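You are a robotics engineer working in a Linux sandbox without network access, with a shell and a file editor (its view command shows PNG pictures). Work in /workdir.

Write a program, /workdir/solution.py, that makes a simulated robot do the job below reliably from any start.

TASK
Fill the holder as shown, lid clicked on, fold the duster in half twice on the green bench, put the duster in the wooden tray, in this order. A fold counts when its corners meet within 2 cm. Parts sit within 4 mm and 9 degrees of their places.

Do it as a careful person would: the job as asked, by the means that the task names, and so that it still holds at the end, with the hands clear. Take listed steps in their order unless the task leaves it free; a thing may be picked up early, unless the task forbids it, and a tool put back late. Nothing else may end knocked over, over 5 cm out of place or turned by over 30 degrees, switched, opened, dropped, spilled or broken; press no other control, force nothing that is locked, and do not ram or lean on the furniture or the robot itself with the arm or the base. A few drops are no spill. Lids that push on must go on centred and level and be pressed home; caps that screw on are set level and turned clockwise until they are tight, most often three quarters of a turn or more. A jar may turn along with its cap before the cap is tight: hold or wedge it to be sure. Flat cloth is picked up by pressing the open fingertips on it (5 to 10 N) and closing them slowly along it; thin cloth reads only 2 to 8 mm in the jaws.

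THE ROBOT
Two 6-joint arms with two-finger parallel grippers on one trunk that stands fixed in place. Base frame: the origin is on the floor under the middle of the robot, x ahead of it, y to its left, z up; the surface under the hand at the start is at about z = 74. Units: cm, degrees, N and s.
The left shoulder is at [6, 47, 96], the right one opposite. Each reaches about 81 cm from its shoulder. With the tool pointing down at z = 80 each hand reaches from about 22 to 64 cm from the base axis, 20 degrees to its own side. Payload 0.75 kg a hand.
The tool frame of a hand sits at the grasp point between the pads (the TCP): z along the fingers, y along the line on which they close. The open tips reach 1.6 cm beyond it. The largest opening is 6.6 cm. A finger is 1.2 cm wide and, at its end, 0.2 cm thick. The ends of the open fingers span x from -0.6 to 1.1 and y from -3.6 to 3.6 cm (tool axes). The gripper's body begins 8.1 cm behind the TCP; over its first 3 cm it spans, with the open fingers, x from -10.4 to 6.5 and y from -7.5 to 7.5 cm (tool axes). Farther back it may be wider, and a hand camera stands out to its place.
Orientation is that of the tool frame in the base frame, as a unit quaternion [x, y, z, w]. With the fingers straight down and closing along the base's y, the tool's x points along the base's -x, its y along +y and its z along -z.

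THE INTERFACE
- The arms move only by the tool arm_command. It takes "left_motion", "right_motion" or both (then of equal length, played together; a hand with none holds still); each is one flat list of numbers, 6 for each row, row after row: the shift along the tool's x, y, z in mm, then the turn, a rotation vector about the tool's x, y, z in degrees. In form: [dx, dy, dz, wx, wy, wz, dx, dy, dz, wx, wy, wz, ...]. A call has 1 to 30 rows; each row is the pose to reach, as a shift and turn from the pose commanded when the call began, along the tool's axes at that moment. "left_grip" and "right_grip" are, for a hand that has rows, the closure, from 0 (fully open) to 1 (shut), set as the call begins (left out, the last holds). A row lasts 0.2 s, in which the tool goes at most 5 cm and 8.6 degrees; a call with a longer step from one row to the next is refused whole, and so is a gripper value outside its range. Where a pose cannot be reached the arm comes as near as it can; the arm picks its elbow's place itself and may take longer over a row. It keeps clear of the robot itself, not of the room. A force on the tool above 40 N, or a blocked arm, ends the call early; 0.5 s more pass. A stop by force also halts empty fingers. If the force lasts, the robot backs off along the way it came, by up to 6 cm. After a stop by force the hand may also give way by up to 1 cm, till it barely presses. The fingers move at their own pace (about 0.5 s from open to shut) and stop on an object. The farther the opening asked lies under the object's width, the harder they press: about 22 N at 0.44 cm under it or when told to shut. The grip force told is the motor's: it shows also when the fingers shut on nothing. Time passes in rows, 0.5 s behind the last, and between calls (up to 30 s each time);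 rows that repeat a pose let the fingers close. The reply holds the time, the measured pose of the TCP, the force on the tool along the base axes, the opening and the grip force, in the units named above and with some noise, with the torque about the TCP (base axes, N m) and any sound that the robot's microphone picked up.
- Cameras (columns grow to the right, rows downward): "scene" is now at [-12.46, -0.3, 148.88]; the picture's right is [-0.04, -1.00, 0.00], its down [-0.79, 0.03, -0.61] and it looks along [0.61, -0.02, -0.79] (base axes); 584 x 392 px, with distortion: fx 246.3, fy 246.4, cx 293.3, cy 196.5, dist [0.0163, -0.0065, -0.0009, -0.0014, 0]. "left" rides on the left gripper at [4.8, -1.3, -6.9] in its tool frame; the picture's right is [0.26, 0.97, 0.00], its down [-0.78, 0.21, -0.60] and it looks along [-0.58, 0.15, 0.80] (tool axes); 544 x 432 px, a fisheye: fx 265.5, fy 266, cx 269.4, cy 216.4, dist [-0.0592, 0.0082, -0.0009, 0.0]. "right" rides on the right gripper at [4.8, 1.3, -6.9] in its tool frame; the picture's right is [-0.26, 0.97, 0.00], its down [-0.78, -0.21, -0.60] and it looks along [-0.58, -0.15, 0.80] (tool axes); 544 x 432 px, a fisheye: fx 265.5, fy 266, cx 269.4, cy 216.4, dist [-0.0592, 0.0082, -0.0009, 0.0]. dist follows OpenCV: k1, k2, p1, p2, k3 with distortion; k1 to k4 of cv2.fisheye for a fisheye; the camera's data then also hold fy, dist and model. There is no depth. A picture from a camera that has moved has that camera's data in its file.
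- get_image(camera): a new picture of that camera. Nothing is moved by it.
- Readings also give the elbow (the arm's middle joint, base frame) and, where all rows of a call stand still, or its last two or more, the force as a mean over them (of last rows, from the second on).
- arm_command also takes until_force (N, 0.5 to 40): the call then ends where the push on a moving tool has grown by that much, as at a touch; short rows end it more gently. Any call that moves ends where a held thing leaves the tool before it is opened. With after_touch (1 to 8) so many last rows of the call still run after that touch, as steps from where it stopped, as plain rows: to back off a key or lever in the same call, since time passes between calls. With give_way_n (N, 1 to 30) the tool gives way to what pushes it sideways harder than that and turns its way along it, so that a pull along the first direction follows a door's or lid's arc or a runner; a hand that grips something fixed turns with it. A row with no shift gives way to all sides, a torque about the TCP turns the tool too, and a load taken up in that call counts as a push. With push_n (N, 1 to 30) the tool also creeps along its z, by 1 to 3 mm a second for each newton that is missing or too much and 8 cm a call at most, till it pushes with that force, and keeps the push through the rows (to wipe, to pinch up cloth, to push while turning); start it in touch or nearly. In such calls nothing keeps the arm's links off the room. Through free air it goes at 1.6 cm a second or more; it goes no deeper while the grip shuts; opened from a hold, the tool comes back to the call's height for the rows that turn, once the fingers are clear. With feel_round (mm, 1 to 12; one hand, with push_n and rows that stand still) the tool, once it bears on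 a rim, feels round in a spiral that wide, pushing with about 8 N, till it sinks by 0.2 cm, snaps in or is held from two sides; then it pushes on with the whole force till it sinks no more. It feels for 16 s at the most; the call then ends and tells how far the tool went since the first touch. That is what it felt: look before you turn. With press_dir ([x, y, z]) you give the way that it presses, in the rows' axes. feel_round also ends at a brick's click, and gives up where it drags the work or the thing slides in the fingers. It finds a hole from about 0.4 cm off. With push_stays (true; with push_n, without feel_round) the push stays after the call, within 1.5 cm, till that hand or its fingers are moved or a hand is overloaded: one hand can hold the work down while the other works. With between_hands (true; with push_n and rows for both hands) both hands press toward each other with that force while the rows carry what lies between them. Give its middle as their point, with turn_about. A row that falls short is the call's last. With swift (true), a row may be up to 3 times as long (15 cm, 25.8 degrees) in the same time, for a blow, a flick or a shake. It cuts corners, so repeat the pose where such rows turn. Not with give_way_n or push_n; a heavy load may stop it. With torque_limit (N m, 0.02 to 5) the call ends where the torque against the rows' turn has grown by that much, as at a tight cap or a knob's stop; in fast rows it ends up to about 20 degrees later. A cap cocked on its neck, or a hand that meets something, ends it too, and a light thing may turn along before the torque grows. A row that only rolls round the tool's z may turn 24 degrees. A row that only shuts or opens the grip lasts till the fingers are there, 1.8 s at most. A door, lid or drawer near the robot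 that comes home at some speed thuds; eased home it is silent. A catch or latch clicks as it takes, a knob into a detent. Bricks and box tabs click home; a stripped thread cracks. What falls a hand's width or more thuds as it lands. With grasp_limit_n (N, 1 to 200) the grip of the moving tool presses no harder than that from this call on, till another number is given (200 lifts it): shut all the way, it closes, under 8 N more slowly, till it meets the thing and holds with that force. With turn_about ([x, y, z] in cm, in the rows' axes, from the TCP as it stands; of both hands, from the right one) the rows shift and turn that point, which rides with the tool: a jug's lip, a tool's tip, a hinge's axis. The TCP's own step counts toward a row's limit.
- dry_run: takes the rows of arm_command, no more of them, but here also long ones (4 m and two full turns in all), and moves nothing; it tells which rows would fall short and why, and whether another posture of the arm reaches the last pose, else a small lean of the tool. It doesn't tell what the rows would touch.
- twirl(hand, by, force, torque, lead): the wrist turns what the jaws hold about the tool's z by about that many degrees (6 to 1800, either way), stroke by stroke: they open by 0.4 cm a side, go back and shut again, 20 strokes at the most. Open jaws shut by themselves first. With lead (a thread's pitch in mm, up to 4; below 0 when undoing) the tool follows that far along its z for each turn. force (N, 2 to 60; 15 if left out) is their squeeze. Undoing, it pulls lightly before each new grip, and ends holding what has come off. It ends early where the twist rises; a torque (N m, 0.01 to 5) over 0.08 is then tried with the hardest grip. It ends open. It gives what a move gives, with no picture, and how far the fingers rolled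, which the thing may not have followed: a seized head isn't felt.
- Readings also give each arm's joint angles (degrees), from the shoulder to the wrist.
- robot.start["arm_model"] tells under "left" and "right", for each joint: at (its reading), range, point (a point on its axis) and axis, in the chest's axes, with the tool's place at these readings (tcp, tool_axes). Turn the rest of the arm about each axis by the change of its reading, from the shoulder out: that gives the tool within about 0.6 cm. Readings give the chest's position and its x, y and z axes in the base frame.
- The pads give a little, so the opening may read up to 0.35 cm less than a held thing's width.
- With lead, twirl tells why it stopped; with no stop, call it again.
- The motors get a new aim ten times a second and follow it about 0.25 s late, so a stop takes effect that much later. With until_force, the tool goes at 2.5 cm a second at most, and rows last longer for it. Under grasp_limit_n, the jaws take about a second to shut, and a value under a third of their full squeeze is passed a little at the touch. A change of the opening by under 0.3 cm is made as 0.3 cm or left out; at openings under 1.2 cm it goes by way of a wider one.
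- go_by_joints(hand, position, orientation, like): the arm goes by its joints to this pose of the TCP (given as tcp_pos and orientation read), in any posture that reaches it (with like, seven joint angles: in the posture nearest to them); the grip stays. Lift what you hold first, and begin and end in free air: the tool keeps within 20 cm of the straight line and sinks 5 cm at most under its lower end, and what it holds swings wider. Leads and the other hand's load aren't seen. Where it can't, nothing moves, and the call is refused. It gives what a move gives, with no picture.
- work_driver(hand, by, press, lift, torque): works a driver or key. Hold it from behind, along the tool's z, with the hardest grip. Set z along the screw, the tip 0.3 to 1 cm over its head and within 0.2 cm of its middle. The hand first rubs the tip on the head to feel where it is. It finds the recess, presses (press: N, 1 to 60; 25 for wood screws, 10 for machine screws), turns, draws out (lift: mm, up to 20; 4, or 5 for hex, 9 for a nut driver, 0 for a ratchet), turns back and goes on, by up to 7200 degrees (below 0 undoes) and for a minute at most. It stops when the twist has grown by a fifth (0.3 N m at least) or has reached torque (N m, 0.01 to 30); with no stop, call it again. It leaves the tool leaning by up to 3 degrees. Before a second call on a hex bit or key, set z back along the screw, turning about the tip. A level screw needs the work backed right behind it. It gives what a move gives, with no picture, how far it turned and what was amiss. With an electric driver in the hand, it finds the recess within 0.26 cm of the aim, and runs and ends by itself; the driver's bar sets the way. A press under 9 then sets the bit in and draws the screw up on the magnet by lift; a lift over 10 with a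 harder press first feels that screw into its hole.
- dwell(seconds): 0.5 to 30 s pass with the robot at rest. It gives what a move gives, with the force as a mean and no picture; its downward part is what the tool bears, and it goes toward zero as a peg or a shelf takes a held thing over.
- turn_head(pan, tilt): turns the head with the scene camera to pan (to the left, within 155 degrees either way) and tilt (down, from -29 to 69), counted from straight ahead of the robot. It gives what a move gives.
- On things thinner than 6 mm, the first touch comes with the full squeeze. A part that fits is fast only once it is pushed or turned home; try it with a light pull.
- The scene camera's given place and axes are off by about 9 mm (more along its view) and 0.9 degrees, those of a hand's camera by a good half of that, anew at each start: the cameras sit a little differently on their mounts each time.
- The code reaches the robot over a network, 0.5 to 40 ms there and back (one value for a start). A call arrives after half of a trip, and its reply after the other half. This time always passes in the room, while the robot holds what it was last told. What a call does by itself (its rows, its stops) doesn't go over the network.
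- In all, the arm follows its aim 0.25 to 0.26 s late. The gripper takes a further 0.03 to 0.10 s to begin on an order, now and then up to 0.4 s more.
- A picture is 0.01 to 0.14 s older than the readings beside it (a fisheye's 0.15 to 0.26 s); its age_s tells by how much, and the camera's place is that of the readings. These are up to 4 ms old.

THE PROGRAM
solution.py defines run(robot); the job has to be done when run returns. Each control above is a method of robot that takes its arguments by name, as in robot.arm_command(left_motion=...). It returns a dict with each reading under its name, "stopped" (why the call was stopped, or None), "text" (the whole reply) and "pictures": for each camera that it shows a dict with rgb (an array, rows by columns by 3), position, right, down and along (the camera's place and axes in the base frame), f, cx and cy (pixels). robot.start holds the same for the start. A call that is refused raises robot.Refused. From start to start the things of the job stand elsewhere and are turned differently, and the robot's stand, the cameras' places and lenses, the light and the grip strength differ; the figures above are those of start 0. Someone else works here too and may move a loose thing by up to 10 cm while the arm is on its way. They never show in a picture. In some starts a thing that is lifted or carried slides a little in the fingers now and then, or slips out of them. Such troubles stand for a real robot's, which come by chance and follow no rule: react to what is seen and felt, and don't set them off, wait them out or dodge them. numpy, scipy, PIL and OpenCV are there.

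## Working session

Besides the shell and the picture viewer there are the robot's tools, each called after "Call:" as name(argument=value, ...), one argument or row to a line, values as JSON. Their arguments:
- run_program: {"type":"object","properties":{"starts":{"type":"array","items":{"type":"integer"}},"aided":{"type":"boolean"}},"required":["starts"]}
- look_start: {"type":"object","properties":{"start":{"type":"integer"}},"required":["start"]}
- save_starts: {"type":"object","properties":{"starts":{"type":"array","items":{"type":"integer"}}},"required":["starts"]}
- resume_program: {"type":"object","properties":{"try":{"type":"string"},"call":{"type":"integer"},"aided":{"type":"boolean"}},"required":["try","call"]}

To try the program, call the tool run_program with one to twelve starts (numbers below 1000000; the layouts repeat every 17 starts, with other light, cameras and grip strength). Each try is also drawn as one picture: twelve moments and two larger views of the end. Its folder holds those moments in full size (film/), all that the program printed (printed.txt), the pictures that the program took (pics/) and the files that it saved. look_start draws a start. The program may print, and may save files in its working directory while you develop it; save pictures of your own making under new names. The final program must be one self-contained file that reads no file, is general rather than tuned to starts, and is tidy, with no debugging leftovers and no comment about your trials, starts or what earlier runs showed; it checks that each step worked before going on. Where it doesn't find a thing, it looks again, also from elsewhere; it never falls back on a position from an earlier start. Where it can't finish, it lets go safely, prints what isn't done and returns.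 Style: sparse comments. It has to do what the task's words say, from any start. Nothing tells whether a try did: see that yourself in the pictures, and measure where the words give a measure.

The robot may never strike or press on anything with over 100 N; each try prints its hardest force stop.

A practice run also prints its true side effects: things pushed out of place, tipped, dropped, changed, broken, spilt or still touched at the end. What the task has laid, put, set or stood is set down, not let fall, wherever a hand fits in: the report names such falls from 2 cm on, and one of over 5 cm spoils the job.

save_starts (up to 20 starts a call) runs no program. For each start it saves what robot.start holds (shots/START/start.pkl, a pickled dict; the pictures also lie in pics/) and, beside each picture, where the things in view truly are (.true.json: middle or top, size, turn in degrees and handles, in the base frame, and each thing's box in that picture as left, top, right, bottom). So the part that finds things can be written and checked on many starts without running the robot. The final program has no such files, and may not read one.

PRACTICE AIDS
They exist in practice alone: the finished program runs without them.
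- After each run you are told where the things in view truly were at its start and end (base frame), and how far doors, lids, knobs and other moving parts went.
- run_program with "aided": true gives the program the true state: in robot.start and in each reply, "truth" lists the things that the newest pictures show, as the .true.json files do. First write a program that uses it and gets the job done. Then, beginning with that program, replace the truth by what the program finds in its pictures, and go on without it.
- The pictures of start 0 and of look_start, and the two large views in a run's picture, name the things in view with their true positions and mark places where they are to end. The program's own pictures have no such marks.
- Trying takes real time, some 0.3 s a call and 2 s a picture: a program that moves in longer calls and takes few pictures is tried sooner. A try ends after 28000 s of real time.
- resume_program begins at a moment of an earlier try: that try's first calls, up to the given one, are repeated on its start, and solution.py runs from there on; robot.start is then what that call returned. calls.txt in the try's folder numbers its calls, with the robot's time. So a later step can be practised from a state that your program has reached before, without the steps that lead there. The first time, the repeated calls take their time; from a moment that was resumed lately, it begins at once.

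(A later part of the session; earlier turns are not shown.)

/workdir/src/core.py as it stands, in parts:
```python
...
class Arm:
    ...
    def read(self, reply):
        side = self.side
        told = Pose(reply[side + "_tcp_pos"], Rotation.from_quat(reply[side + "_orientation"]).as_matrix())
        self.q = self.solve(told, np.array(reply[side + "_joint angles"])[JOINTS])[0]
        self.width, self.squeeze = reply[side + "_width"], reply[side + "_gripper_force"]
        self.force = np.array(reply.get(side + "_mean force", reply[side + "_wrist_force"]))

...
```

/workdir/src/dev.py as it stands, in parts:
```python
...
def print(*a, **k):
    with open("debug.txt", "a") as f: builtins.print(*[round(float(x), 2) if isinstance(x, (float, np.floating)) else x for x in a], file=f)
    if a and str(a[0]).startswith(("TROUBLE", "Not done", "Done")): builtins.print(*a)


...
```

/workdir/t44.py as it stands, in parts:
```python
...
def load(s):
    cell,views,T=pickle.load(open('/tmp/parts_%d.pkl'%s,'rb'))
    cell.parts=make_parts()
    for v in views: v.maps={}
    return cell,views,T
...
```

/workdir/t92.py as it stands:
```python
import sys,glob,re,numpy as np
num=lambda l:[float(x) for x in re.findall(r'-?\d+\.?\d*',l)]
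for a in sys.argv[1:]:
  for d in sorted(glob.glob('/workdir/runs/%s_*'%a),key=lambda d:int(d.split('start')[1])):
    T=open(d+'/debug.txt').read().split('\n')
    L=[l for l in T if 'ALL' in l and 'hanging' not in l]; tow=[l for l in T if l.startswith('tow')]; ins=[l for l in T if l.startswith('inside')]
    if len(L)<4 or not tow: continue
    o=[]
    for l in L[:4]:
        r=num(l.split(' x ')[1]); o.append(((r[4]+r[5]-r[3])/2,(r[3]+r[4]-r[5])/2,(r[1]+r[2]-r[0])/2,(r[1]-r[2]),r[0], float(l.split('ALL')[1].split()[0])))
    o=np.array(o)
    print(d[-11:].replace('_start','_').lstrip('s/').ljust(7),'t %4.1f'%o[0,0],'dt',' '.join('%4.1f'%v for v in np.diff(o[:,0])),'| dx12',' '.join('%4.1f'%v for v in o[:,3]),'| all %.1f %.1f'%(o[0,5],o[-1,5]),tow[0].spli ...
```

```bash
cd /workdir && python t96.py 151; cat runs/151_start0/debug.txt | cut -c1-220; grep -h "#\|SETBACK\|AGAIN" runs/151_*/debug.txt | cut -c1-200
```

```text
stow:1
0   F  7.9  8.6 h 0.45 near L 4.1 U 4.2 far L 3.9 U 4.3 | rot L  1.8 U  2.1 sh  0.3  0.8 w 0.36 1.04 | t  3.5 u  1.0 = 5.0 4.8 AGAIN ['right'] 0.7 0.0
2   F  9.0  6.8 h 0.35 near L 4.2 U 5.6 far L 3.1 U 4.4 | rot L  0.1 U  0.4 sh  0.8  1.4 w 0.32 0.22 | t -0.3 u -0.1 = 1.1 1.2 
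3   F  4.2  8.8 h 0.60 near L 4.2 U 4.3 far L 3.4 U 3.8 | rot L  0.0 U -0.4 sh  0.8  0.5 w 0.62 0.18 | t  0.5 u  0.5 = 1.5 1.6 
4   F  8.4  7.2 h 0.60 near L 4.1 U 4.1 far L 3.4 U 3.6 | rot L  0.3 U  0.0 sh  0.5  0.1 w 0.30 0.30 | t  0.2 u  0.2 = 0.9 1.4 
8   F  8.1  8.9 h 0.45 near L 4.2 U 4.0 far L 3.5 U 3.7 | rot L  0.1 U  0.2 sh  0.2  0.0 w 0.40 0.17 | t  0.6 u  0.0 = 0.9 1.2 
9   F  9.1  9.6 h 0.45 near L 4.0 U 4.0 far L 3.1 U 3.4 | rot L -0.5 U -0.5 sh  0.0 -0.2 w 0.53 0.20 | t  0.7 u -0.5 = 1.2 1.0 
12  F  6.4  7.1 h 0.50 near L 4.1 U 4.1 far L 3.3 U 3.7 | rot L  0.2 U  0.1 sh  0.3  0.1 w 0.62 0.16 | t  0.2 u  0.6 = 1.1 1.6 
13  F  9.2 10.1 h 0.45 near L 4.4 U 4.0 far L 3.5 U 3.8 | rot L  0.1 U  0.3 sh  0.4  0.2 w 0.26 0.17 | t  0.8 u -0.1 = 1.3 1.7 
34  F 10.8  7.8 h 0.55 near L 4.1 U 4.0 far L 3.1 U 3.3 | rot L -0.4 U -0.2 sh  0.1 -0.2 w 0.25 0.18 | t  0.6 u  0.3 = 1.2 1.7 
36  F 10.8  8.7 h 0.40 near L 4.0 U 3.7 far L 3.3 U 3.6 | rot L -0.1 U  0.1 sh  0.6  0.5 w 0.70 0.16 | t -0.1 u  0.5 = 1.0 1.3 SETBACK the left hand can't reach [56.7  5.8 75.8]
38  F  7.6  7.0 h 0.60 near L 4.4 U 3.8 far L 3.3 U 3.4 | rot L -0.3 U -0.1 sh  1.0  0.2 w 0.36 0.16 | t  0.5 u -0.2 = 0.9 0.9 
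42  F  6.3  9.9 h 0.60 near L 4.4 U 3.9 far L 3.6 U 3.7 | rot L  0.0 U  0.2 sh  0.6  0.5 w 0.46 0.21 | t  1.2 u  0.4 = 1.9 2.1 
V {'stow': 1}
  tray 1.0
4 outline area 1168 ext 33.6 33.8 c3 65.8 13.4 c0 -34.2 0.7 c1-2 -34.2 0.8 c2 -0.1 -34.4
plan [0. 0. 0.] [29.35 -2.5  74.  ] [(-91, 0), (89, 0)]
  rim [48.54 13.35 74.24] ends 2 0.47
  rim [ 48.31 -20.93  73.97] ends 2 -0.06
   bear 1 [ 0.23 -0.06 -0.03] tilt 0.11 F [-0.42  0.66  8.21]
   bear 0 [-0.11 -0.23  0.28] tilt 0.22 F [-1.19 -0.86  5.23]
24 pinched c3 63.9 13.3 c0 -30.1 2.3 c1-2 -33.2 2.5 c2 -0.3 -34.4 w 0.7 0.0
  AGAIN ['right'] 0.7 0.0
   bear 0 [-0.07 -0.18  0.27] tilt -0.12 F [0.24 0.33 6.22]
30 pinched c3 64.2 12.8 c0 -30.1 1.9 c1-2 -30.4 1.8 c2 -1.2 -34.2 w 0.21 0.18
34 hanging c3 21.7 14.3 c0 -0.7 1.5 c1-2 -2.0 1.8 c2 -0.1 -34.3 w 0.21 0.18
  tray 1.0
46 outline area 614 ext 16.0 34.9 c3 29.1 13.9 c0 0 1.8 c1-2 -1.7 1.6 c2 2.0 -34.3
plan [0. 0. 0.] [29.8 -8.  74. ] [(4, 25), (4, 0)]
  rim [28.33 -2.7  74.54] ends 2 1.43
  rim [45.72 -1.81 74.13] ends 2 0.25
  band [0.06 0.06] [0.61 0.97]
  band [-0.09 -0.09] [0.51 0.97]
   bear 2 [ 0.01 -0.12 -0.18] tilt -0.18 F [-1.17 -0.93 10.62]
  heel [-0.07 -0.27] [0.62 0.78] 0.26
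   bear 1 [-0.13 -0.07 -0.14] tilt 0.15 F [-0.31 -0.41  7.86]
  heel [-0.3  -0.55] [0.33 0.57] 0.3
   bear 0 [ 0.15 -0.23 -0.06] tilt -0.19 F [0.71 0.19 8.58]
73 pinched c3 29.9 12.0 c0 0.3 2.0 c1-2 -1.7 1.9 c2 0.2 -30.2 w 0.36 1.04
  lifted 0.0 [-0.    0.09 -1.1 ]
78 hanging c3 21.7 -3.9 x 0.7 -0.8 -1.1 y 0.3 3.3 2.0 z -1.0 2.1 -0.1 ALL 4.6 w 0.26 0.23
  tray 1.0
90 outline area 344 ext 18.5 15.2 c3 30.9 -2.8 x -0.9 2.3 -0.2 y 0.5 4.4 3.0 ALL 5.0
inside 33.82 [-6.5  27.87] 5.44
tow [38.5  -8.25 74.  ] 8.21 [(81, 18)] 28.0
   #105 'stopped in row 4 (right hand): the held thing left the tool 
107 gripped c3 30.8 -2.9 x -0.8 2.3 -0.3 y 0.6 4.5 2.9 ALL 5.1 w 3.25 1.12
110 towed c3 51.7 -30.8 x -0.6 1.9 -0.5 y 0.9 4.4 2.8 ALL 4.8
  tray 1.0
117 outline area 303 ext 16.2 16.2 c3 51.7 -30.8 x -0.6 1.8 -0.6 y 0.9 4.5 2.7 ALL 4.8
inside 9.78 [0.49 0.47] -1.84
time 390.63
  AGAIN ['right'] 0.7 0.0
   #105 'stopped in row 4 (right hand): the held thing left the tool 
  SETBACK the left hand can't reach [56.7  5.8 75.8]
```

```bash
cd /workdir && python t92.py 151; cat > t97.py <<'E'
import glob,re,numpy as np
num=lambda l:[float(x) for x in re.findall(r'-?\d+\.?\d*',l)]
rows=[]
for d in glob.glob('/workdir/runs/1[2-5]*_*'):
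    try: T=open(d+'/debug.txt').read().split('\n')
    except: continue
    for i,l in enumerate(T):
        if 'pinched' in l and ' w ' in l and i>2 and 'bear' in T[i-1] and 'tilt' in T[i-1]:
            w=num(l.split(' w ')[1]); b=num(T[i-1])
            lay='heel' in T[i-2]
            if not lay and 'bear' not in T[i-2]: continue
            if len(w)<2 or len(b)<8: continue
            rows.append((int(d.split('/')[-1].split('_')[0]),int(d.split('start')[1]),lay,1,w[1],*b[:8]))
            if not lay:
                b=num(T[i-2]); rows.append((int(d.split('/')[-1].split('_')[0]),int(d.split('start')[1]),lay,0,w[0],*b[:8]))
R=np.array(rows,float); np.set_printoptions(suppress=True,linewidth=150,precision=2)
print(len(R)); print('run start lay right w attempt dx dy dz tilt Fx Fy Fz'); print(R[R[:,4]<0.08])
for lo,hi in ((0,5),(5,6),(6,7),(7,8),(8,9),(9,10),(10,20)):
    m=(R[:,-1]>=lo)&(R[:,-1]<hi); print(lo,hi,m.sum(),(R[m,4]<0.08).sum())
for lay in (0,1):
  for r in (0,1):
    m=(R[:,2]==lay)&(R[:,3]==r); print(lay,r,m.sum(),(R[m,4]<0.08).sum())
E
python t97.py
```

```text
151_0   t  3.5 dt -0.0 -0.3  0.0 | dx12  2.5  2.6  2.4  2.4 | all 5.0 4.8 8.21 [(81, 18) -6.5  27.87 | 9.78 [0.49 0.47] -1.84 1.12
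151_2   t -0.3 dt  0.0  0.1  0.0 | dx12  0.6  0.5  0.8  0.8 | all 1.1 1.2 8.68 [(86, 18) -8.88 37.68 | 9.18 [0.24 0.84] -0.91 0.2
151_3   t  0.5 dt -0.2 -0.4  0.0 | dx12  1.2  1.3  1.5  1.5 | all 1.5 1.6 8.13 [(86, 18) -9.95 27.31 | 10.43 [ 0.7  -1.34] 5.32 0.24
151_4   t  0.2 dt -0.1 -0.6  0.0 | dx12  0.4  0.3  0.0  0.0 | all 0.9 1.4 8.44 [(82, 10) -17.82  30.31 | 8.98 [0.57 0.17] 0.47 0.46
151_8   t  0.6 dt -0.2 -0.3 -0.1 | dx12  0.6  0.8  1.2  1.2 | all 0.9 1.2 8.39 [(83, 10) -19.21  33.92 | 10.3 [ 1.42 -0.36] 6.17 0.23
151_9   t  0.7 dt  0.2 -0.6  0.0 | dx12  0.5  0.2  0.7  0.6 | all 1.2 1.0 8.34 [(85, 18) -18.89  35.36 | 8.92 [-0.38  0.19] -5.44 0.22
151_12  t  0.2 dt -0.3 -0.6  0.0 | dx12  1.0  1.5  1.6  1.5 | all 1.1 1.6 8.25 [(91, 18) -12.93  36.09 | 9.0 [1.04 0.02] 1.55 0.57
151_13  t  0.8 dt -0.1 -1.0  0.0 | dx12  0.4  0.8  1.4  1.4 | all 1.3 1.7 7.94 [(87, 18) -11.21  25.14 | 10.16 [-0.44 -1.39] 4.46 0.66
151_34  t  0.6 dt  0.1 -0.3  0.0 | dx12  0.5  1.1  1.8  1.8 | all 1.2 1.7 8.18 [(85, 18) -7.71 27.9  | 9.49 [-0.8   0.79] -5.85 0.17
151_36  t -0.1 dt -0.0 -0.3  0.0 | dx12  0.5  0.4  0.1  0.2 | all 1.0 1.3 8.83 [(86, 18) -9.51 37.05 | 10.46 [ 1.   -1.08] 7.48 0.32
151_38  t  0.5 dt -0.0 -0.6  0.0 | dx12  0.0  0.1  0.5  0.4 | all 0.9 0.9 8.23 [(86, 18) -17.82  30.48 | 10.53 [-0.56  1.45] -16.31 0.68
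151_42  t  1.2 dt -0.0 -0.4  0.0 | dx12  1.1  1.0  1.5  1.7 | all 1.9 2.1 8.25 [(92, 18) -19.54  33.74 | 9.65 [-0.46 -0.95] 4.6 0.21
579
run start lay right w attempt dx dy dz tilt Fx Fy Fz
[[147.     0.     1.     1.     0.     2.     0.11   0.08  -0.06   0.    -0.75  -1.01   8.63]
 [146.     0.     1.     1.     0.     0.    -0.06  -0.08   0.32   0.01  -1.29  -1.27   5.44]
 [121.    36.     1.     1.     0.     1.    -0.07  -0.09   0.02   0.02   2.09   2.27  10.44]
 [120.     2.     1.     1.     0.     2.     0.12   0.15   0.08   0.03   1.15   1.1    7.21]
 [151.     0.     0.     1.     0.     0.    -0.11  -0.23   0.28   0.22  -1.19  -0.86   5.23]
 [131.     3.     1.     1.     0.     1.     0.07   0.13   0.59   0.06   0.27   0.6    6.05]
 [122.    36.     1.     1.     0.     2.     0.08   0.06   0.02   0.03   0.95   1.27   8.22]]
0 5 23 0
5 6 57 2
6 7 95 1
7 8 123 1
8 9 114 2
9 10 84 0
10 20 83 1
0 0 193 0
0 1 193 1
1 0 0 0
1 1 193 6
```

```bash
cd /workdir && for d in runs/13[5-9]_* runs/14*_* runs/15*_*; do if grep -q AGAIN $d/debug.txt 2>/dev/null; then echo "$d $(head -1 $d/debug.txt | cut -c1-60) | $(grep AGAIN $d/debug.txt | tr '\n' ' ') | $(grep 'outline.*ALL' $d/debug.txt | head -1 | sed 's/.* x / x /')"; fi; done; ls -d runs/13[5-9]_* runs/14*_* runs/15*_* | wc -l; grep -h "SETBACK\|TROUBLE" runs/14*/debug.txt runs/15*/debug.txt | sed 's/\[.*//' | sort | uniq -c
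```

```text
runs/138_start9 V {'stow': 0, 'way': [(0, 15.9, -35), (6, 14.7, -35), (10, 1 |   AGAIN ['left'] 0.0 0.2   AGAIN ['left'] 0.0 0.22   AGAIN ['left'] 0.0 0.22  |  x 2.1 3.7 0.7 y 0.8 -1.5 0.1 ALL 4.0
runs/145_start9 V {'D': 2.0, 'w': 4.0, 'run': 1.5} |   AGAIN ['left'] 0.0 0.22   AGAIN ['left'] 0.0 0.22  | 
runs/146_start0   tray 1.0 |   AGAIN ['right'] 0.21 0.0   AGAIN ['right'] 0.21 0.0  |  x 6.1 0 0.1 y -1.9 6.5 7.6 ALL 11.2
runs/147_start0   tray 1.0 |   AGAIN ['right'] 0.57 0.0  |  x 0.4 0.6 0 y -0.6 3.4 3.4 ALL 4.0
runs/148_start69 holder 0.5 0.96 [60.04 27.01 74.84] |   AGAIN ['right'] 0.2 0.0  | 
runs/149_start8 V {'stow': 0, 'pr': 3.3, 'wide': 4.5} |   AGAIN ['right'] 0.2 0.03  |  x 0.1 -1.4 -0.8 y 0 3.9 5.2 ALL 5.3
runs/151_start0 V {'stow': 1} |   AGAIN ['right'] 0.7 0.0  |  x -0.9 2.3 -0.2 y 0.5 4.4 3.0 ALL 5.0
123
      1   SETBACK the dark stick is not held as it should be # 214 0.0
      1   SETBACK the dark stick is not placed so that the hand can take it # 243 2.21
      1   SETBACK the dark stick is not placed so that the hand can take it # 283 2.21
      4   SETBACK the duster has slipped from a hand
      9   SETBACK the duster's edge is not where it should be
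      4   SETBACK the left hand can't reach 
      1   SETBACK the lid is not held as it should be # 126 2.69
      1   SETBACK the lid is not in its place # 175 6.6
      1   SETBACK the parts no longer stand where they stood # 110 6.56
      1   SETBACK the parts no longer stand where they stood # 43 6.59
      1   SETBACK the parts no longer stand where they stood # 50 6.6
      1   SETBACK the parts no longer stand where they stood # 77 6.61
      1   SETBACK the parts no longer stand where they stood # 98 6.6
      1   SETBACK the tin is not held as it should be # 57 1.5
      1 TROUBLE arm_command was refused: row 1 steps farther than a row can; nothing moved
      1 TROUBLE the duster can't be picked up
      2 TROUBLE the duster lies rumpled
```

```bash
cd /workdir && cat src/cloth.py && cat src/dev.py
```

```text
# ---------------------------------------------------------------- the duster

FINGERTIP = np.array([0.3, 0.0, TIP])
HEEL = np.array([0.78, 0.0, TIP])
STIFFNESS = 700.0
YELLOWNESS = np.float32([-0.6, 1, 0])


class Outline:
    """The duster's border as one view shows it, taken as lying at the height z."""

    def __init__(self, view, others, known=None, z=BENCH + 0.15, brink=0.0):
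        spacing = 0.125 if known else 0.25
        xs, ys = np.arange(12, 90, spacing), np.arange(-76, 42, spacing)
        grid = np.dstack([*np.meshgrid(xs, ys), np.full((len(ys), len(xs)), z)])
        pixels = view.project(grid)
        seen = sample(view.free & (1 - covered(view, others)), pixels, cv2.INTER_NEAREST)
        warm, yellow = (seen * (xs > brink) * sample(tone, pixels) for tone in (view.tones[..., 0], view.tones @ YELLOWNESS))
        if known:
            hull = cv2.convexHull(((known.points[:, :2] - (xs[0], ys[0])) / spacing).astype(np.int32))
            inside = cv2.fillConvexPoly(np.zeros_like(seen), hull, 1)
            sure = seen & cv2.erode(inside, np.ones((33, 33), np.uint8)) > 0
            # Glare bleaches the yellow, but the duster stays redder than the bench and less red than wood.
            own = max(np.median(warm[sure]) if sure.any() else 0, 0.12)
            mask = (warm > 0.5 * own) & (warm < 1.25 * own) & (yellow + 0.6 * warm > -0.02) | (warm > 0.5 * own) & (yellow > 0.2)
            mask &= cv2.dilate(inside, np.ones((49, 49), np.uint8)) > 0
        else:
            sure = (yellow > 0.27) & (sample(view.likeness("yellow"), pixels) > 0.5)
            mask = (yellow > 0.15) | (yellow > 0.07) & (sample(view.likeness("sheen"), pixels) > 0.5)
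        mask = cv2.morphologyEx(mask.astype(np.uint8), cv2.MORPH_OPEN, np.ones((5, 5) if known else (3, 3), np.uint8))
        count, labels = cv2.connectedComponents(mask)
        votes = np.bincount(labels[sure & (mask > 0)], minlength=count)
        if votes.max() * spacing ** 2 < 15:
            raise Setback("the duster is not to be seen")
        mask = (votes > (0.02 if known else 0.99) * votes.max())[labels].astype(np.uint8)
        contours = cv2.findContours(mask, cv2.RETR_EXTERNAL, cv2.CHAIN_APPROX_NONE)[0]
        columns, rows = np.vstack(contours)[:, 0].T
        self.points = grid[rows, columns] * (1, 1, 0) + BENCH * UP
        self.clear = cv2.erode(seen, np.ones((7, 7), np.uint8))[rows, columns] > 0
        self.area = sum(cv2.contourArea(contour) for contour in contours) * spacing ** 2
        centre, _, angle = cv2.minAreaRect(self.points[:, :2].astype(np.float32))
        local = standing(*centre, wrap(angle, 90)).inverse()(self.points)
        # Near left, near right, far right, far left.
        self.corners = self.points[[np.argmax(local @ (x, y, 0)) for x, y in ((-1, 1), (-1, -1), (1, -1), (1, 1))]]

    def box(self):
        """The corners, squared up along the far edge; that is a fold line, and straight."""
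        a, b = self.corners[2:]
        frame = standing(*(a + b)[:2] / 2, heading(b - a) - 90)
        xs, ys, _ = frame.inverse()(self.points).T
        near = (np.abs(xs) < 2) & (np.abs(ys) < 0.35 * np.linalg.norm(b - a))
        frame = frame @ Pose(R=turn([0, 0, -np.degrees(np.polyfit(ys[near], xs[near], 1)[0])]))
        xs, ys, _ = frame.inverse()(self.corners).T
        return frame(np.c_[(xs + xs[[1, 0, 3, 2]]) / 2, (ys + ys[::-1]) / 2, np.zeros(4)])

    def lies_within(self, other):
        """Whether all that shows of the duster lies inside the other outline."""
        hull = cv2.convexHull(other.points[:, :2].astype(np.float32))
        return np.mean([cv2.pointPolygonTest(hull, (x, y), True) < -1.0 for x, y, _ in self.points[::3]]) < 0.03

    def crossing(self, origin, way, width=1.5):
        """Where a ray from a point inside leaves the border for good; None where that is hidden."""
        rays = self.points - origin
        along = rays @ way
        near = (np.abs(np.cross(rays, way)[:, 2]) < width) & (along > 0)
        if near.any():
            near &= self.clear & (along > along[near].max() - 1.5)
        return origin + way * np.median(along[near]) if near.sum() > 3 else None


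def layer_edges(view, frame, places, reach=4.0):
    """How far along the frame's x the lower and the upper layer begin, at these places along its y."""
    step = 0.05
    xs, ys = np.arange(-1.5, 3.5, step), np.arange(-reach, reach + 0.01, 0.1)
    pixels = view.project(frame(np.dstack([*np.meshgrid(xs, ys), np.full((len(ys), len(xs)), 0.1)])))
    warm = sample(view.tones[..., 0], pixels)
    lower = xs[np.argmax((warm > 0.5 * np.median(warm[:, -20:])) & (xs >= xs[warm[:, xs < 0.5].argmin(1), None]), 1)]
    lower = np.polyval(np.polyfit(ys, lower, int(reach)), ys)
    # The upper layer's edge shows as a thin dark line.
    light = np.log(sample(view.lens["rgb"][..., :2].astype(np.float32).sum(2), pixels) + 20)
    dark = np.minimum(np.roll(light, 4, 1), np.roll(light, -4, 1)) - light
    dark[(xs < lower[:, None] + 0.3) | (xs > xs[-5])] = 0
    lines = [x + slope * ys for x in xs[20:-15] for slope in np.arange(-0.14, 0.15, 0.02)]
    scores = [dark[np.arange(len(ys)), np.clip(np.searchsorted(xs, line), 0, len(xs) - 1)].mean() for line in lines]
    upper = lines[np.argmax(scores)] if max(scores) > 0.022 else lower
    return np.interp(places, ys, lower), np.interp(places, ys, upper)


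def bench_edge(view):
    """How far ahead the bench begins."""
    xs, ys = np.arange(12, 45, 0.25), np.arange(-20, 16)
    green = sample(view.likeness("green yellow"), view.project(np.dstack([*np.meshgrid(xs, ys), np.full((len(ys), len(xs)), BENCH)])))
    return xs[np.argmax(np.cumsum((0.5 - green).mean(0)))]


def fingertips(spot, R):
    return Pose(spot - R @ FINGERTIP, R)


# ---- development only
import pickle, time
STATE = ''
np.set_printoptions(precision=2, suppress=True, linewidth=200)


class Spy:
    def __init__(self, robot):
        self._r = robot; self.start = robot.start; self.Refused = robot.Refused
        self.state = None; self.log = []; self.truth = {}; self.n = 0; self.note(robot.start)

    def note(self, r):
        for t in r.get("truth") or []:
            self.truth[t["name"] + ("_top" if "top" in t else "")] = t

    def __getattr__(self, name):
        def f(**kw):
            r = getattr(self._r, name)(**kw); self.n += 1
            self.note(r)
            self.log.append((name, kw, {k: v for k, v in r.items() if k != "text"}))
            extra = {k: v for k, v in r.items() if v is not None and not k.startswith(("stops so far", "stopped in", "left_", "right_", "chest", "head", "left j", "right j")) and k not in ("t", "text", "truth", "pictures", "taken")}
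            if extra: print("   #%d" % self.n, str(extra).replace("the force on the tool changed by as much as was asked", "touch").split("; the commanded")[0].replace("{'stopped': ", ""), extra.get("heard", ""))
            return r
        return f

    def save(self):
        pickle.dump(dict(start=self.start, log=self.log, state=self.state), open("log.pkl", "wb"))


import builtins
def print(*a, **k):
    with open("debug.txt", "a") as f: builtins.print(*[round(float(x), 2) if isinstance(x, (float, np.floating)) else x for x in a], file=f)
    if a and str(a[0]).startswith(("TROUBLE", "Not done", "Done")): builtins.print(*a)


NAMES = {'tin': 'polish tin', 'lid': 'red lid', 'bottle': 'lemon oil bottle', 'brush': 'round wax brush', 'pale stick': 'pale filler stick', 'dark stick': 'dark filler stick'}


def DEV(f, part):
    T = f.cell.robot.truth
    if NAMES[part.name] not in T or "green bench_top" not in T: return "#%d" % f.cell.robot.n
    t = T[NAMES[part.name]]; b = T["green bench_top"]["top"]
    x, y, _ = Holder.sockets.get(part.name, Holder.sockets["tin"])
    return "#%d true %s tilt %s" % (f.cell.robot.n, np.array(t["centre"]) - [b[0] - 10 + x, b[1] + 34 + y, 74 + part.height / 2], t.get("tilt"))


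def dump_state(cell, name="state.pkl"):
    P = lambda p: None if p is None else (p.p, p.R)
    r = cell.rig.call("dwell", seconds=0.5)
    pickle.dump(dict(start=cell.robot.state["start"] if cell.robot.state else cell.robot.start, t=r["t"], key=r["left_tcp_pos"] + r["right_tcp_pos"], n=cell.robot.n, x=cell.survey.x,
                     arms=[(a.offsets, P(a.eye), a.lag) for a in cell.rig.arms],
                     bodies=[P(b.pose) for b in (cell.holder, cell.tray, cell.leaflet, *cell.parts)]), open(name, "wb"))
    print("state", name, cell.robot.n)


def load_state(spy, S=None):
    import glob
    now = spy.start
    if S is None and STATE: S = pickle.load(open("/workdir/states/%s.pkl" % STATE, "rb"))
    if S is None:
        all = [pickle.load(open(f, "rb")) for f in glob.glob("/workdir/states/*.pkl")]
        S = min(all, key=lambda S: abs(S["t"] - now["t"]) + np.abs(np.array(S["key"]) - (now["left_tcp_pos"] + now["right_tcp_pos"])).sum())
    spy.start = S["start"]; spy.state = S
    cell = Cell(spy)
    cell.survey = Survey(cell.rig.arms); cell.survey.x = S["x"]
    for a, (o, e, lag) in zip(cell.rig.arms, S["arms"]):
        a.offsets, a.eye, a.lag = o, Pose(*e), lag
        a.read(now)
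    for b, p in zip((cell.holder, cell.tray, cell.leaflet, *cell.parts), S["bodies"]):
        b.pose = p and Pose(*p)
    spy.start = now
    return cell


def SNAP(f, tag, cams):
    spy = f.cell.robot
    if "duster" not in spy.truth: return print(spy.n, tag, 'w', f.left.width, f.right.width)
    if not tag.startswith("outline"):
        for c in cams or ("scene",): spy.get_image(camera=c)
    d = spy.truth["duster"]; C = np.array(d["own_corners"]); D = np.linalg.norm(C[:, None] - C, axis=2); Q = C - C[3]
    S = lambda v: ' '.join('%.1f' % a for a in v).replace('-0.0', '0').replace('0.0', '0')
    w = ('w', f.left.width, f.right.width) if tag[:3] in 'pin han gri' else ()
    if D.max() > 20:
        return print(spy.n, tag, 'c3', S(C[3][:2]), 'c0', S(Q[0, :2]), 'c1-2', S((C[1] - C[2])[:2]), 'c2', S(Q[2, :2]), *w)
    if tag != 'hanging': Q = Q @ turn([0, 0, 0 if C[3, 1] > -8 and tag[0] != '(' else heading(C.mean(0) - d['centre']) - 135])
    print(spy.n, tag, 'c3', S(C[3][:2]), 'x', S(Q[:3, 0]), 'y', S(Q[:3, 1]), *(('z', S(Q[:3, 2])) if np.abs(Q[:, 2]).max() > 0.45 else ()), 'ALL %.1f' % D.max(), *w)


def DESC(hands):
    return [(round(heading(-t.R[:, 0])), round(np.degrees(np.arcsin(-t.R[2, 0])))) for t in hands.values()]
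```

```bash
cd /workdir && grep -B8 -A3 AGAIN runs/138_start9/debug.txt | cut -c1-160 | head -50; grep -B9 -A12 AGAIN runs/148_start69/debug.txt | cut -c1-160; cat src/core.py | sed -n '/^class Rig/,$p'
```

```text
4 outline area 1193 ext 34.3 33.9 c3 59.7 15.0 c0 -34.2 -1.8 c1-2 -34.2 -1.8 c2 2.5 -34.3
plan [0. 0. 0.] [30.85 -5.5  74.  ] [(-85, 0), (95, 0)]
  rim [43.1  13.37 73.96] ends 2 -0.07
  rim [ 45.5  -20.68  73.95] ends 2 -0.08
   bear 0 [0.04 0.1  0.17] tilt -0.09 F [0.   0.22 7.28]
   bear 0 [-0.01 -0.11  0.15] tilt 0.11 F [-1.07 -0.61  8.63]
20 pinched c3 57.5 14.8 c0 -29.9 -1.4 c1-2 -29.8 -1.5 c2 2.5 -34.2 w 0.55 0.2
   #21 'stopped in row 4 (left hand): the held thing left the tool 
  AGAIN ['left'] 0.0 0.2
   bear 2 [-0.15 -0.09  0.18] tilt -0.08 F [-0.62  0.37  7.28]
29 pinched c3 56.7 14.9 c0 -29.7 -2.0 c1-2 -30.3 -2.2 c2 3.5 -34.1 w 0.0 0.22
  AGAIN ['left'] 0.0 0.22
   bear 1 [ 0.   -0.05  0.21] tilt 0.1 F [ 0.31 -1.49  7.2 ]
39 pinched c3 57.4 14.7 c0 -29.9 -1.6 c1-2 -30.3 -1.7 c2 2.8 -34.2 w 0.0 0.22
  AGAIN ['left'] 0.0 0.22
  SETBACK the duster is not in both hands
  tray 1.0
50 outline area 1089 ext 31.5 33.8 c3 55.4 15.8 c0 -29.9 -3.7 c1-2 -32.1 -4.0 c2 6.4 -33.6
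  rim [47.57 -5.48 73.77] ends 2 -0.42
  band [0.09 0.09] [1.33 1.59]
  band [0.13 0.13] [1.34 1.6 ]
   bear 2 [-0.16 -0.07  0.21] tilt 0.06 F [-0.31 -0.96  6.12]
  heel [-0.76 -1.04] [0.6 0.6] -0.06
   bear 0 [-0.01 -0.05  0.24] tilt 0.07 F [0.82 0.83 9.  ]
281 pinched w 0.2 0.64
   #282 'stopped in row 4 (right hand): the held thing left the tool 
  lifted 0.0 [ 0.03  0.05 -1.1 ]
  AGAIN ['right'] 0.2 0.0
   bear 1 [ 0.12 -0.08  0.24] tilt 0.18 F [ 1.97  1.25 12.65]
290 pinched w 0.2 0.2
  lifted 0.0 [ 0.02  0.05 -1.18]
294 hanging w 0.2 0.17
  tray 1.0
306 outline area 338 ext 18.8 16.9 w 3.3 3.28
state f2.pkl 307
inside 48.64 [-19.6   38.24] -8.83
tow [38.06 -7.75 74.  ] 8.49 [(84, 18)] 28.0
321 gripped w 3.3 0.29
323 towed w 3.3 0.22
  tray 1.0
class Rig:
    def __init__(self, robot):
        self.robot = robot
        self.left, self.right = Arm(robot.start, "left"), Arm(robot.start, "right")
        self.arms = (self.left, self.right)
        self.heard = ""

    def call(self, control, **arguments):
        try:
            reply = getattr(self.robot, control)(**arguments)
        except self.robot.Refused as refusal:
            raise Trouble(f"{control} was refused: {refusal}")
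        for arm in self.arms:
            arm.read(reply)
        self.heard += str(reply.get("heard") or "")
        return reply

    def play(self, paths, settle=True, pressing=False, **options):
        """Runs joint paths of equal length; pressing keeps what the arms fell short as their lag."""
        count = len(next(iter(paths.values())))
        for first in range(0, count, 26):
            final = first + 26 >= count
            motions = {arm.side + "_motion": arm.rows(path[first:first + 26], settle and final)
                       for arm, path in paths.items()}
            before = {arm: arm.q for arm in paths}
            reply = self.call("arm_command", **motions, **options)
            for arm, path in paths.items():
                if reply["stopped"]:
                    arm.lag = np.clip(arm.q - before[arm], -DEAD_BAND, DEAD_BAND)
                elif pressing or not (settle and final):
                    arm.lag = arm.aim - arm.q
                else:
                    arm.lag = np.clip(0.4 * (arm.aim - arm.q), -0.2, 0.2)
            if reply["stopped"]:
                break
        return reply

    def aim(self, arm, aims):
        """Gives the motors these angles as they are, to press with."""
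        reply = self.call("arm_command", **{arm.side + "_motion": arm.aiming(aims)})
        arm.lag = np.zeros(6) if reply["stopped"] else arm.aim - arm.q
        return reply

    def follow(self, arm, poses, step=3.0, **options):
        path, last = [], arm.pose
        for pose in poses:
            path += line(last, pose, step)
            last = pose
        return self.play({arm: arm.joint_path(path)}, **options)

    def together(self, goals, step=1.5, **options):
        """Moves the hands through their lists of poses in step with each other."""
        paths = {arm: [arm.pose] for arm in goals}
        for poses in zip(*goals.values()):
            n = max(len(line(path[-1], pose, step)) for path, pose in zip(paths.values(), poses))
            for path, pose in zip(paths.values(), poses):
                path += [path[-1].toward(pose, (i + 1) / n) for i in range(n)]
        return self.play({arm: arm.joint_path(path[1:]) for arm, path in paths.items()}, **options)

    def go(self, arm, *poses, within=None, **options):
        before = arm.force
        reply = self.follow(arm, poses, **options)
        for _ in range(4 if within else 0):
            far, spin = arm.pose.gap(poses[-1])
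            if reply["stopped"] or far + spin / 8 < within or np.linalg.norm(arm.force - before) > 8:
                break
            reply = self.follow(arm, poses[-1:])
        return reply

    def grip(self, arms, width, **options):
        for arm in [arms] if isinstance(arms, Arm) else arms:
            options.update({arm.side + "_motion": [0.0] * 6, arm.side + "_grip": float(np.clip(1 - width / OPEN, 0, 1))})
        return self.call("arm_command", **options)

    def push(self, arm, force, rows, **options):
        """Bears straight down with that force while the rows stand still."""
        down = [float(v) for v in -UP @ arm.pose.R]
        reply = self.call("arm_command", **{arm.side + "_motion": [0.0] * 6 * rows}, push_n=force, press_dir=down, **options)
        arm.lag = np.zeros(6)
        return reply
```

```bash
cd /workdir && cat > t98.py <<'E'
import glob,pickle,sys
for d in sorted(glob.glob('/workdir/runs/15[01]_*'))+['/workdir/runs/138_start9','/workdir/runs/148_start69']:
    try: L=pickle.load(open(d+'/log.pkl','rb'))['log']
    except Exception as e: print(d,e); continue
    for i,(n,kw,r) in enumerate(L):
        if kw.get('grasp_limit_n')==30 and kw.get('left_grip')==1 and kw.get('right_grip')==1:
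            j=i+1
            while L[j][0]!='arm_command': j+=1
            r2=L[j][2]
            if max(r['left_width'],r['right_width'])>0.45:
                print(d.split('/')[-1],i,'dt %.1f'%(r['t']-L[i-1][2]['t']),'|',r['left_width'],r['left_gripper_force'],r['left_wrist_force'][2],'->',r2['left_width'],'|',r['right_width'],r['right_gripper_force'],r['right_wrist_force'][2],'->',r2['right_width'],len(L[j][1].get('left_motion',[]))//6, r2['stopped'])
E
python t98.py
```

```text
150_start0 18 dt 5.5 | 0.78 3.0 8.0 -> 0.21 | 0.21 15.2 10.7 -> 0.21 6 None
150_start0 58 dt 5.5 | 0.31 21.6 7.1 -> 0.31 | 0.6 2.4 10.3 -> 0.18 5 None
150_start12 57 dt 5.5 | 0.81 4.6 8.7 -> 0.24 | 0.27 4.6 8.7 -> 0.16 5 None
150_start13 54 dt 5.6 | 0.23 26.1 10.3 -> 0.26 | 0.59 2.8 8.2 -> 0.17 5 None
150_start3 19 dt 5.6 | 0.54 4.0 8.7 -> 0.18 | 0.18 33.4 5.0 -> 0.18 5 None
150_start36 38 dt 5.6 | 0.7 3.8 9.7 -> 0.2 | 0.68 3.5 9.3 -> 0.18 5 None
150_start4 20 dt 5.5 | 0.78 2.7 9.8 -> 0.22 | 0.19 17.0 7.4 -> 0.19 5 None
150_start42 21 dt 5.5 | 0.21 15.5 7.2 -> 0.21 | 0.48 2.9 10.9 -> 0.21 5 None
150_start42 64 dt 5.6 | 0.71 2.0 6.5 -> 0.25 | 0.76 1.9 8.6 -> 0.18 5 None
150_start8 16 dt 5.5 | 0.69 3.3 10.6 -> 0.2 | 0.23 5.9 9.4 -> 0.23 5 None
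150_start9 16 dt 5.5 | 0.2 28.7 9.2 -> 0.2 | 0.73 2.8 10.4 -> 0.2 5 None
151_start0 22 dt 5.6 | 0.7 1.7 10.3 -> 0.21 | 0.0 12.4 5.6 -> 0.0 4 None
151_start0 70 dt 5.5 | 0.36 8.3 8.3 -> 0.26 | 1.04 20.7 9.6 -> 0.23 6 None
151_start12 17 dt 5.5 | 0.19 33.2 8.4 -> 0.19 | 0.73 3.4 11.5 -> 0.19 5 None
151_start12 58 dt 1.7 | 0.62 17.7 9.3 -> 0.24 | 0.16 33.4 7.3 -> 0.16 5 None
151_start3 59 dt 5.5 | 0.62 9.5 8.0 -> 0.24 | 0.18 19.0 9.6 -> 0.18 5 None
151_start36 103 dt 5.5 | 0.7 3.4 8.5 -> 0.24 | 0.16 30.3 5.3 -> 0.16 5 None
151_start38 16 dt 5.5 | 0.21 24.5 10.5 -> 0.21 | 0.51 3.9 7.5 -> 0.19 5 None
151_start42 21 dt 5.6 | 0.21 20.4 7.6 -> 0.21 | 0.51 3.7 11.9 -> 0.21 5 None
151_start42 62 dt 5.5 | 0.46 5.9 5.4 -> 0.39 | 0.21 8.7 5.9 -> 0.21 5 None
151_start8 16 dt 5.5 | 0.73 3.1 8.5 -> 0.2 | 0.23 5.7 9.9 -> 0.23 5 None
151_start9 56 dt 5.5 | 0.53 4.1 8.6 -> 0.24 | 0.2 21.4 9.0 -> 0.18 5 None
138_start9 18 dt 5.5 | 0.55 2.8 8.3 -> 0.0 | 0.2 21.5 10.1 -> 0.2 5 stopped in row 4 (left hand): the held thing left the tool; the commanded pose is now the measured one
138_start9 67 dt 5.5 | 0.99 25.8 7.9 -> 0.18 | 0.62 4.2 9.2 -> 0.2 5 None
148_start69 280 dt 5.6 | 0.2 24.9 6.2 -> 0.2 | 0.64 3.0 6.1 -> 0.0 5 stopped in row 4 (right hand): the held thing left the tool; the commanded pose is now the measured one
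```

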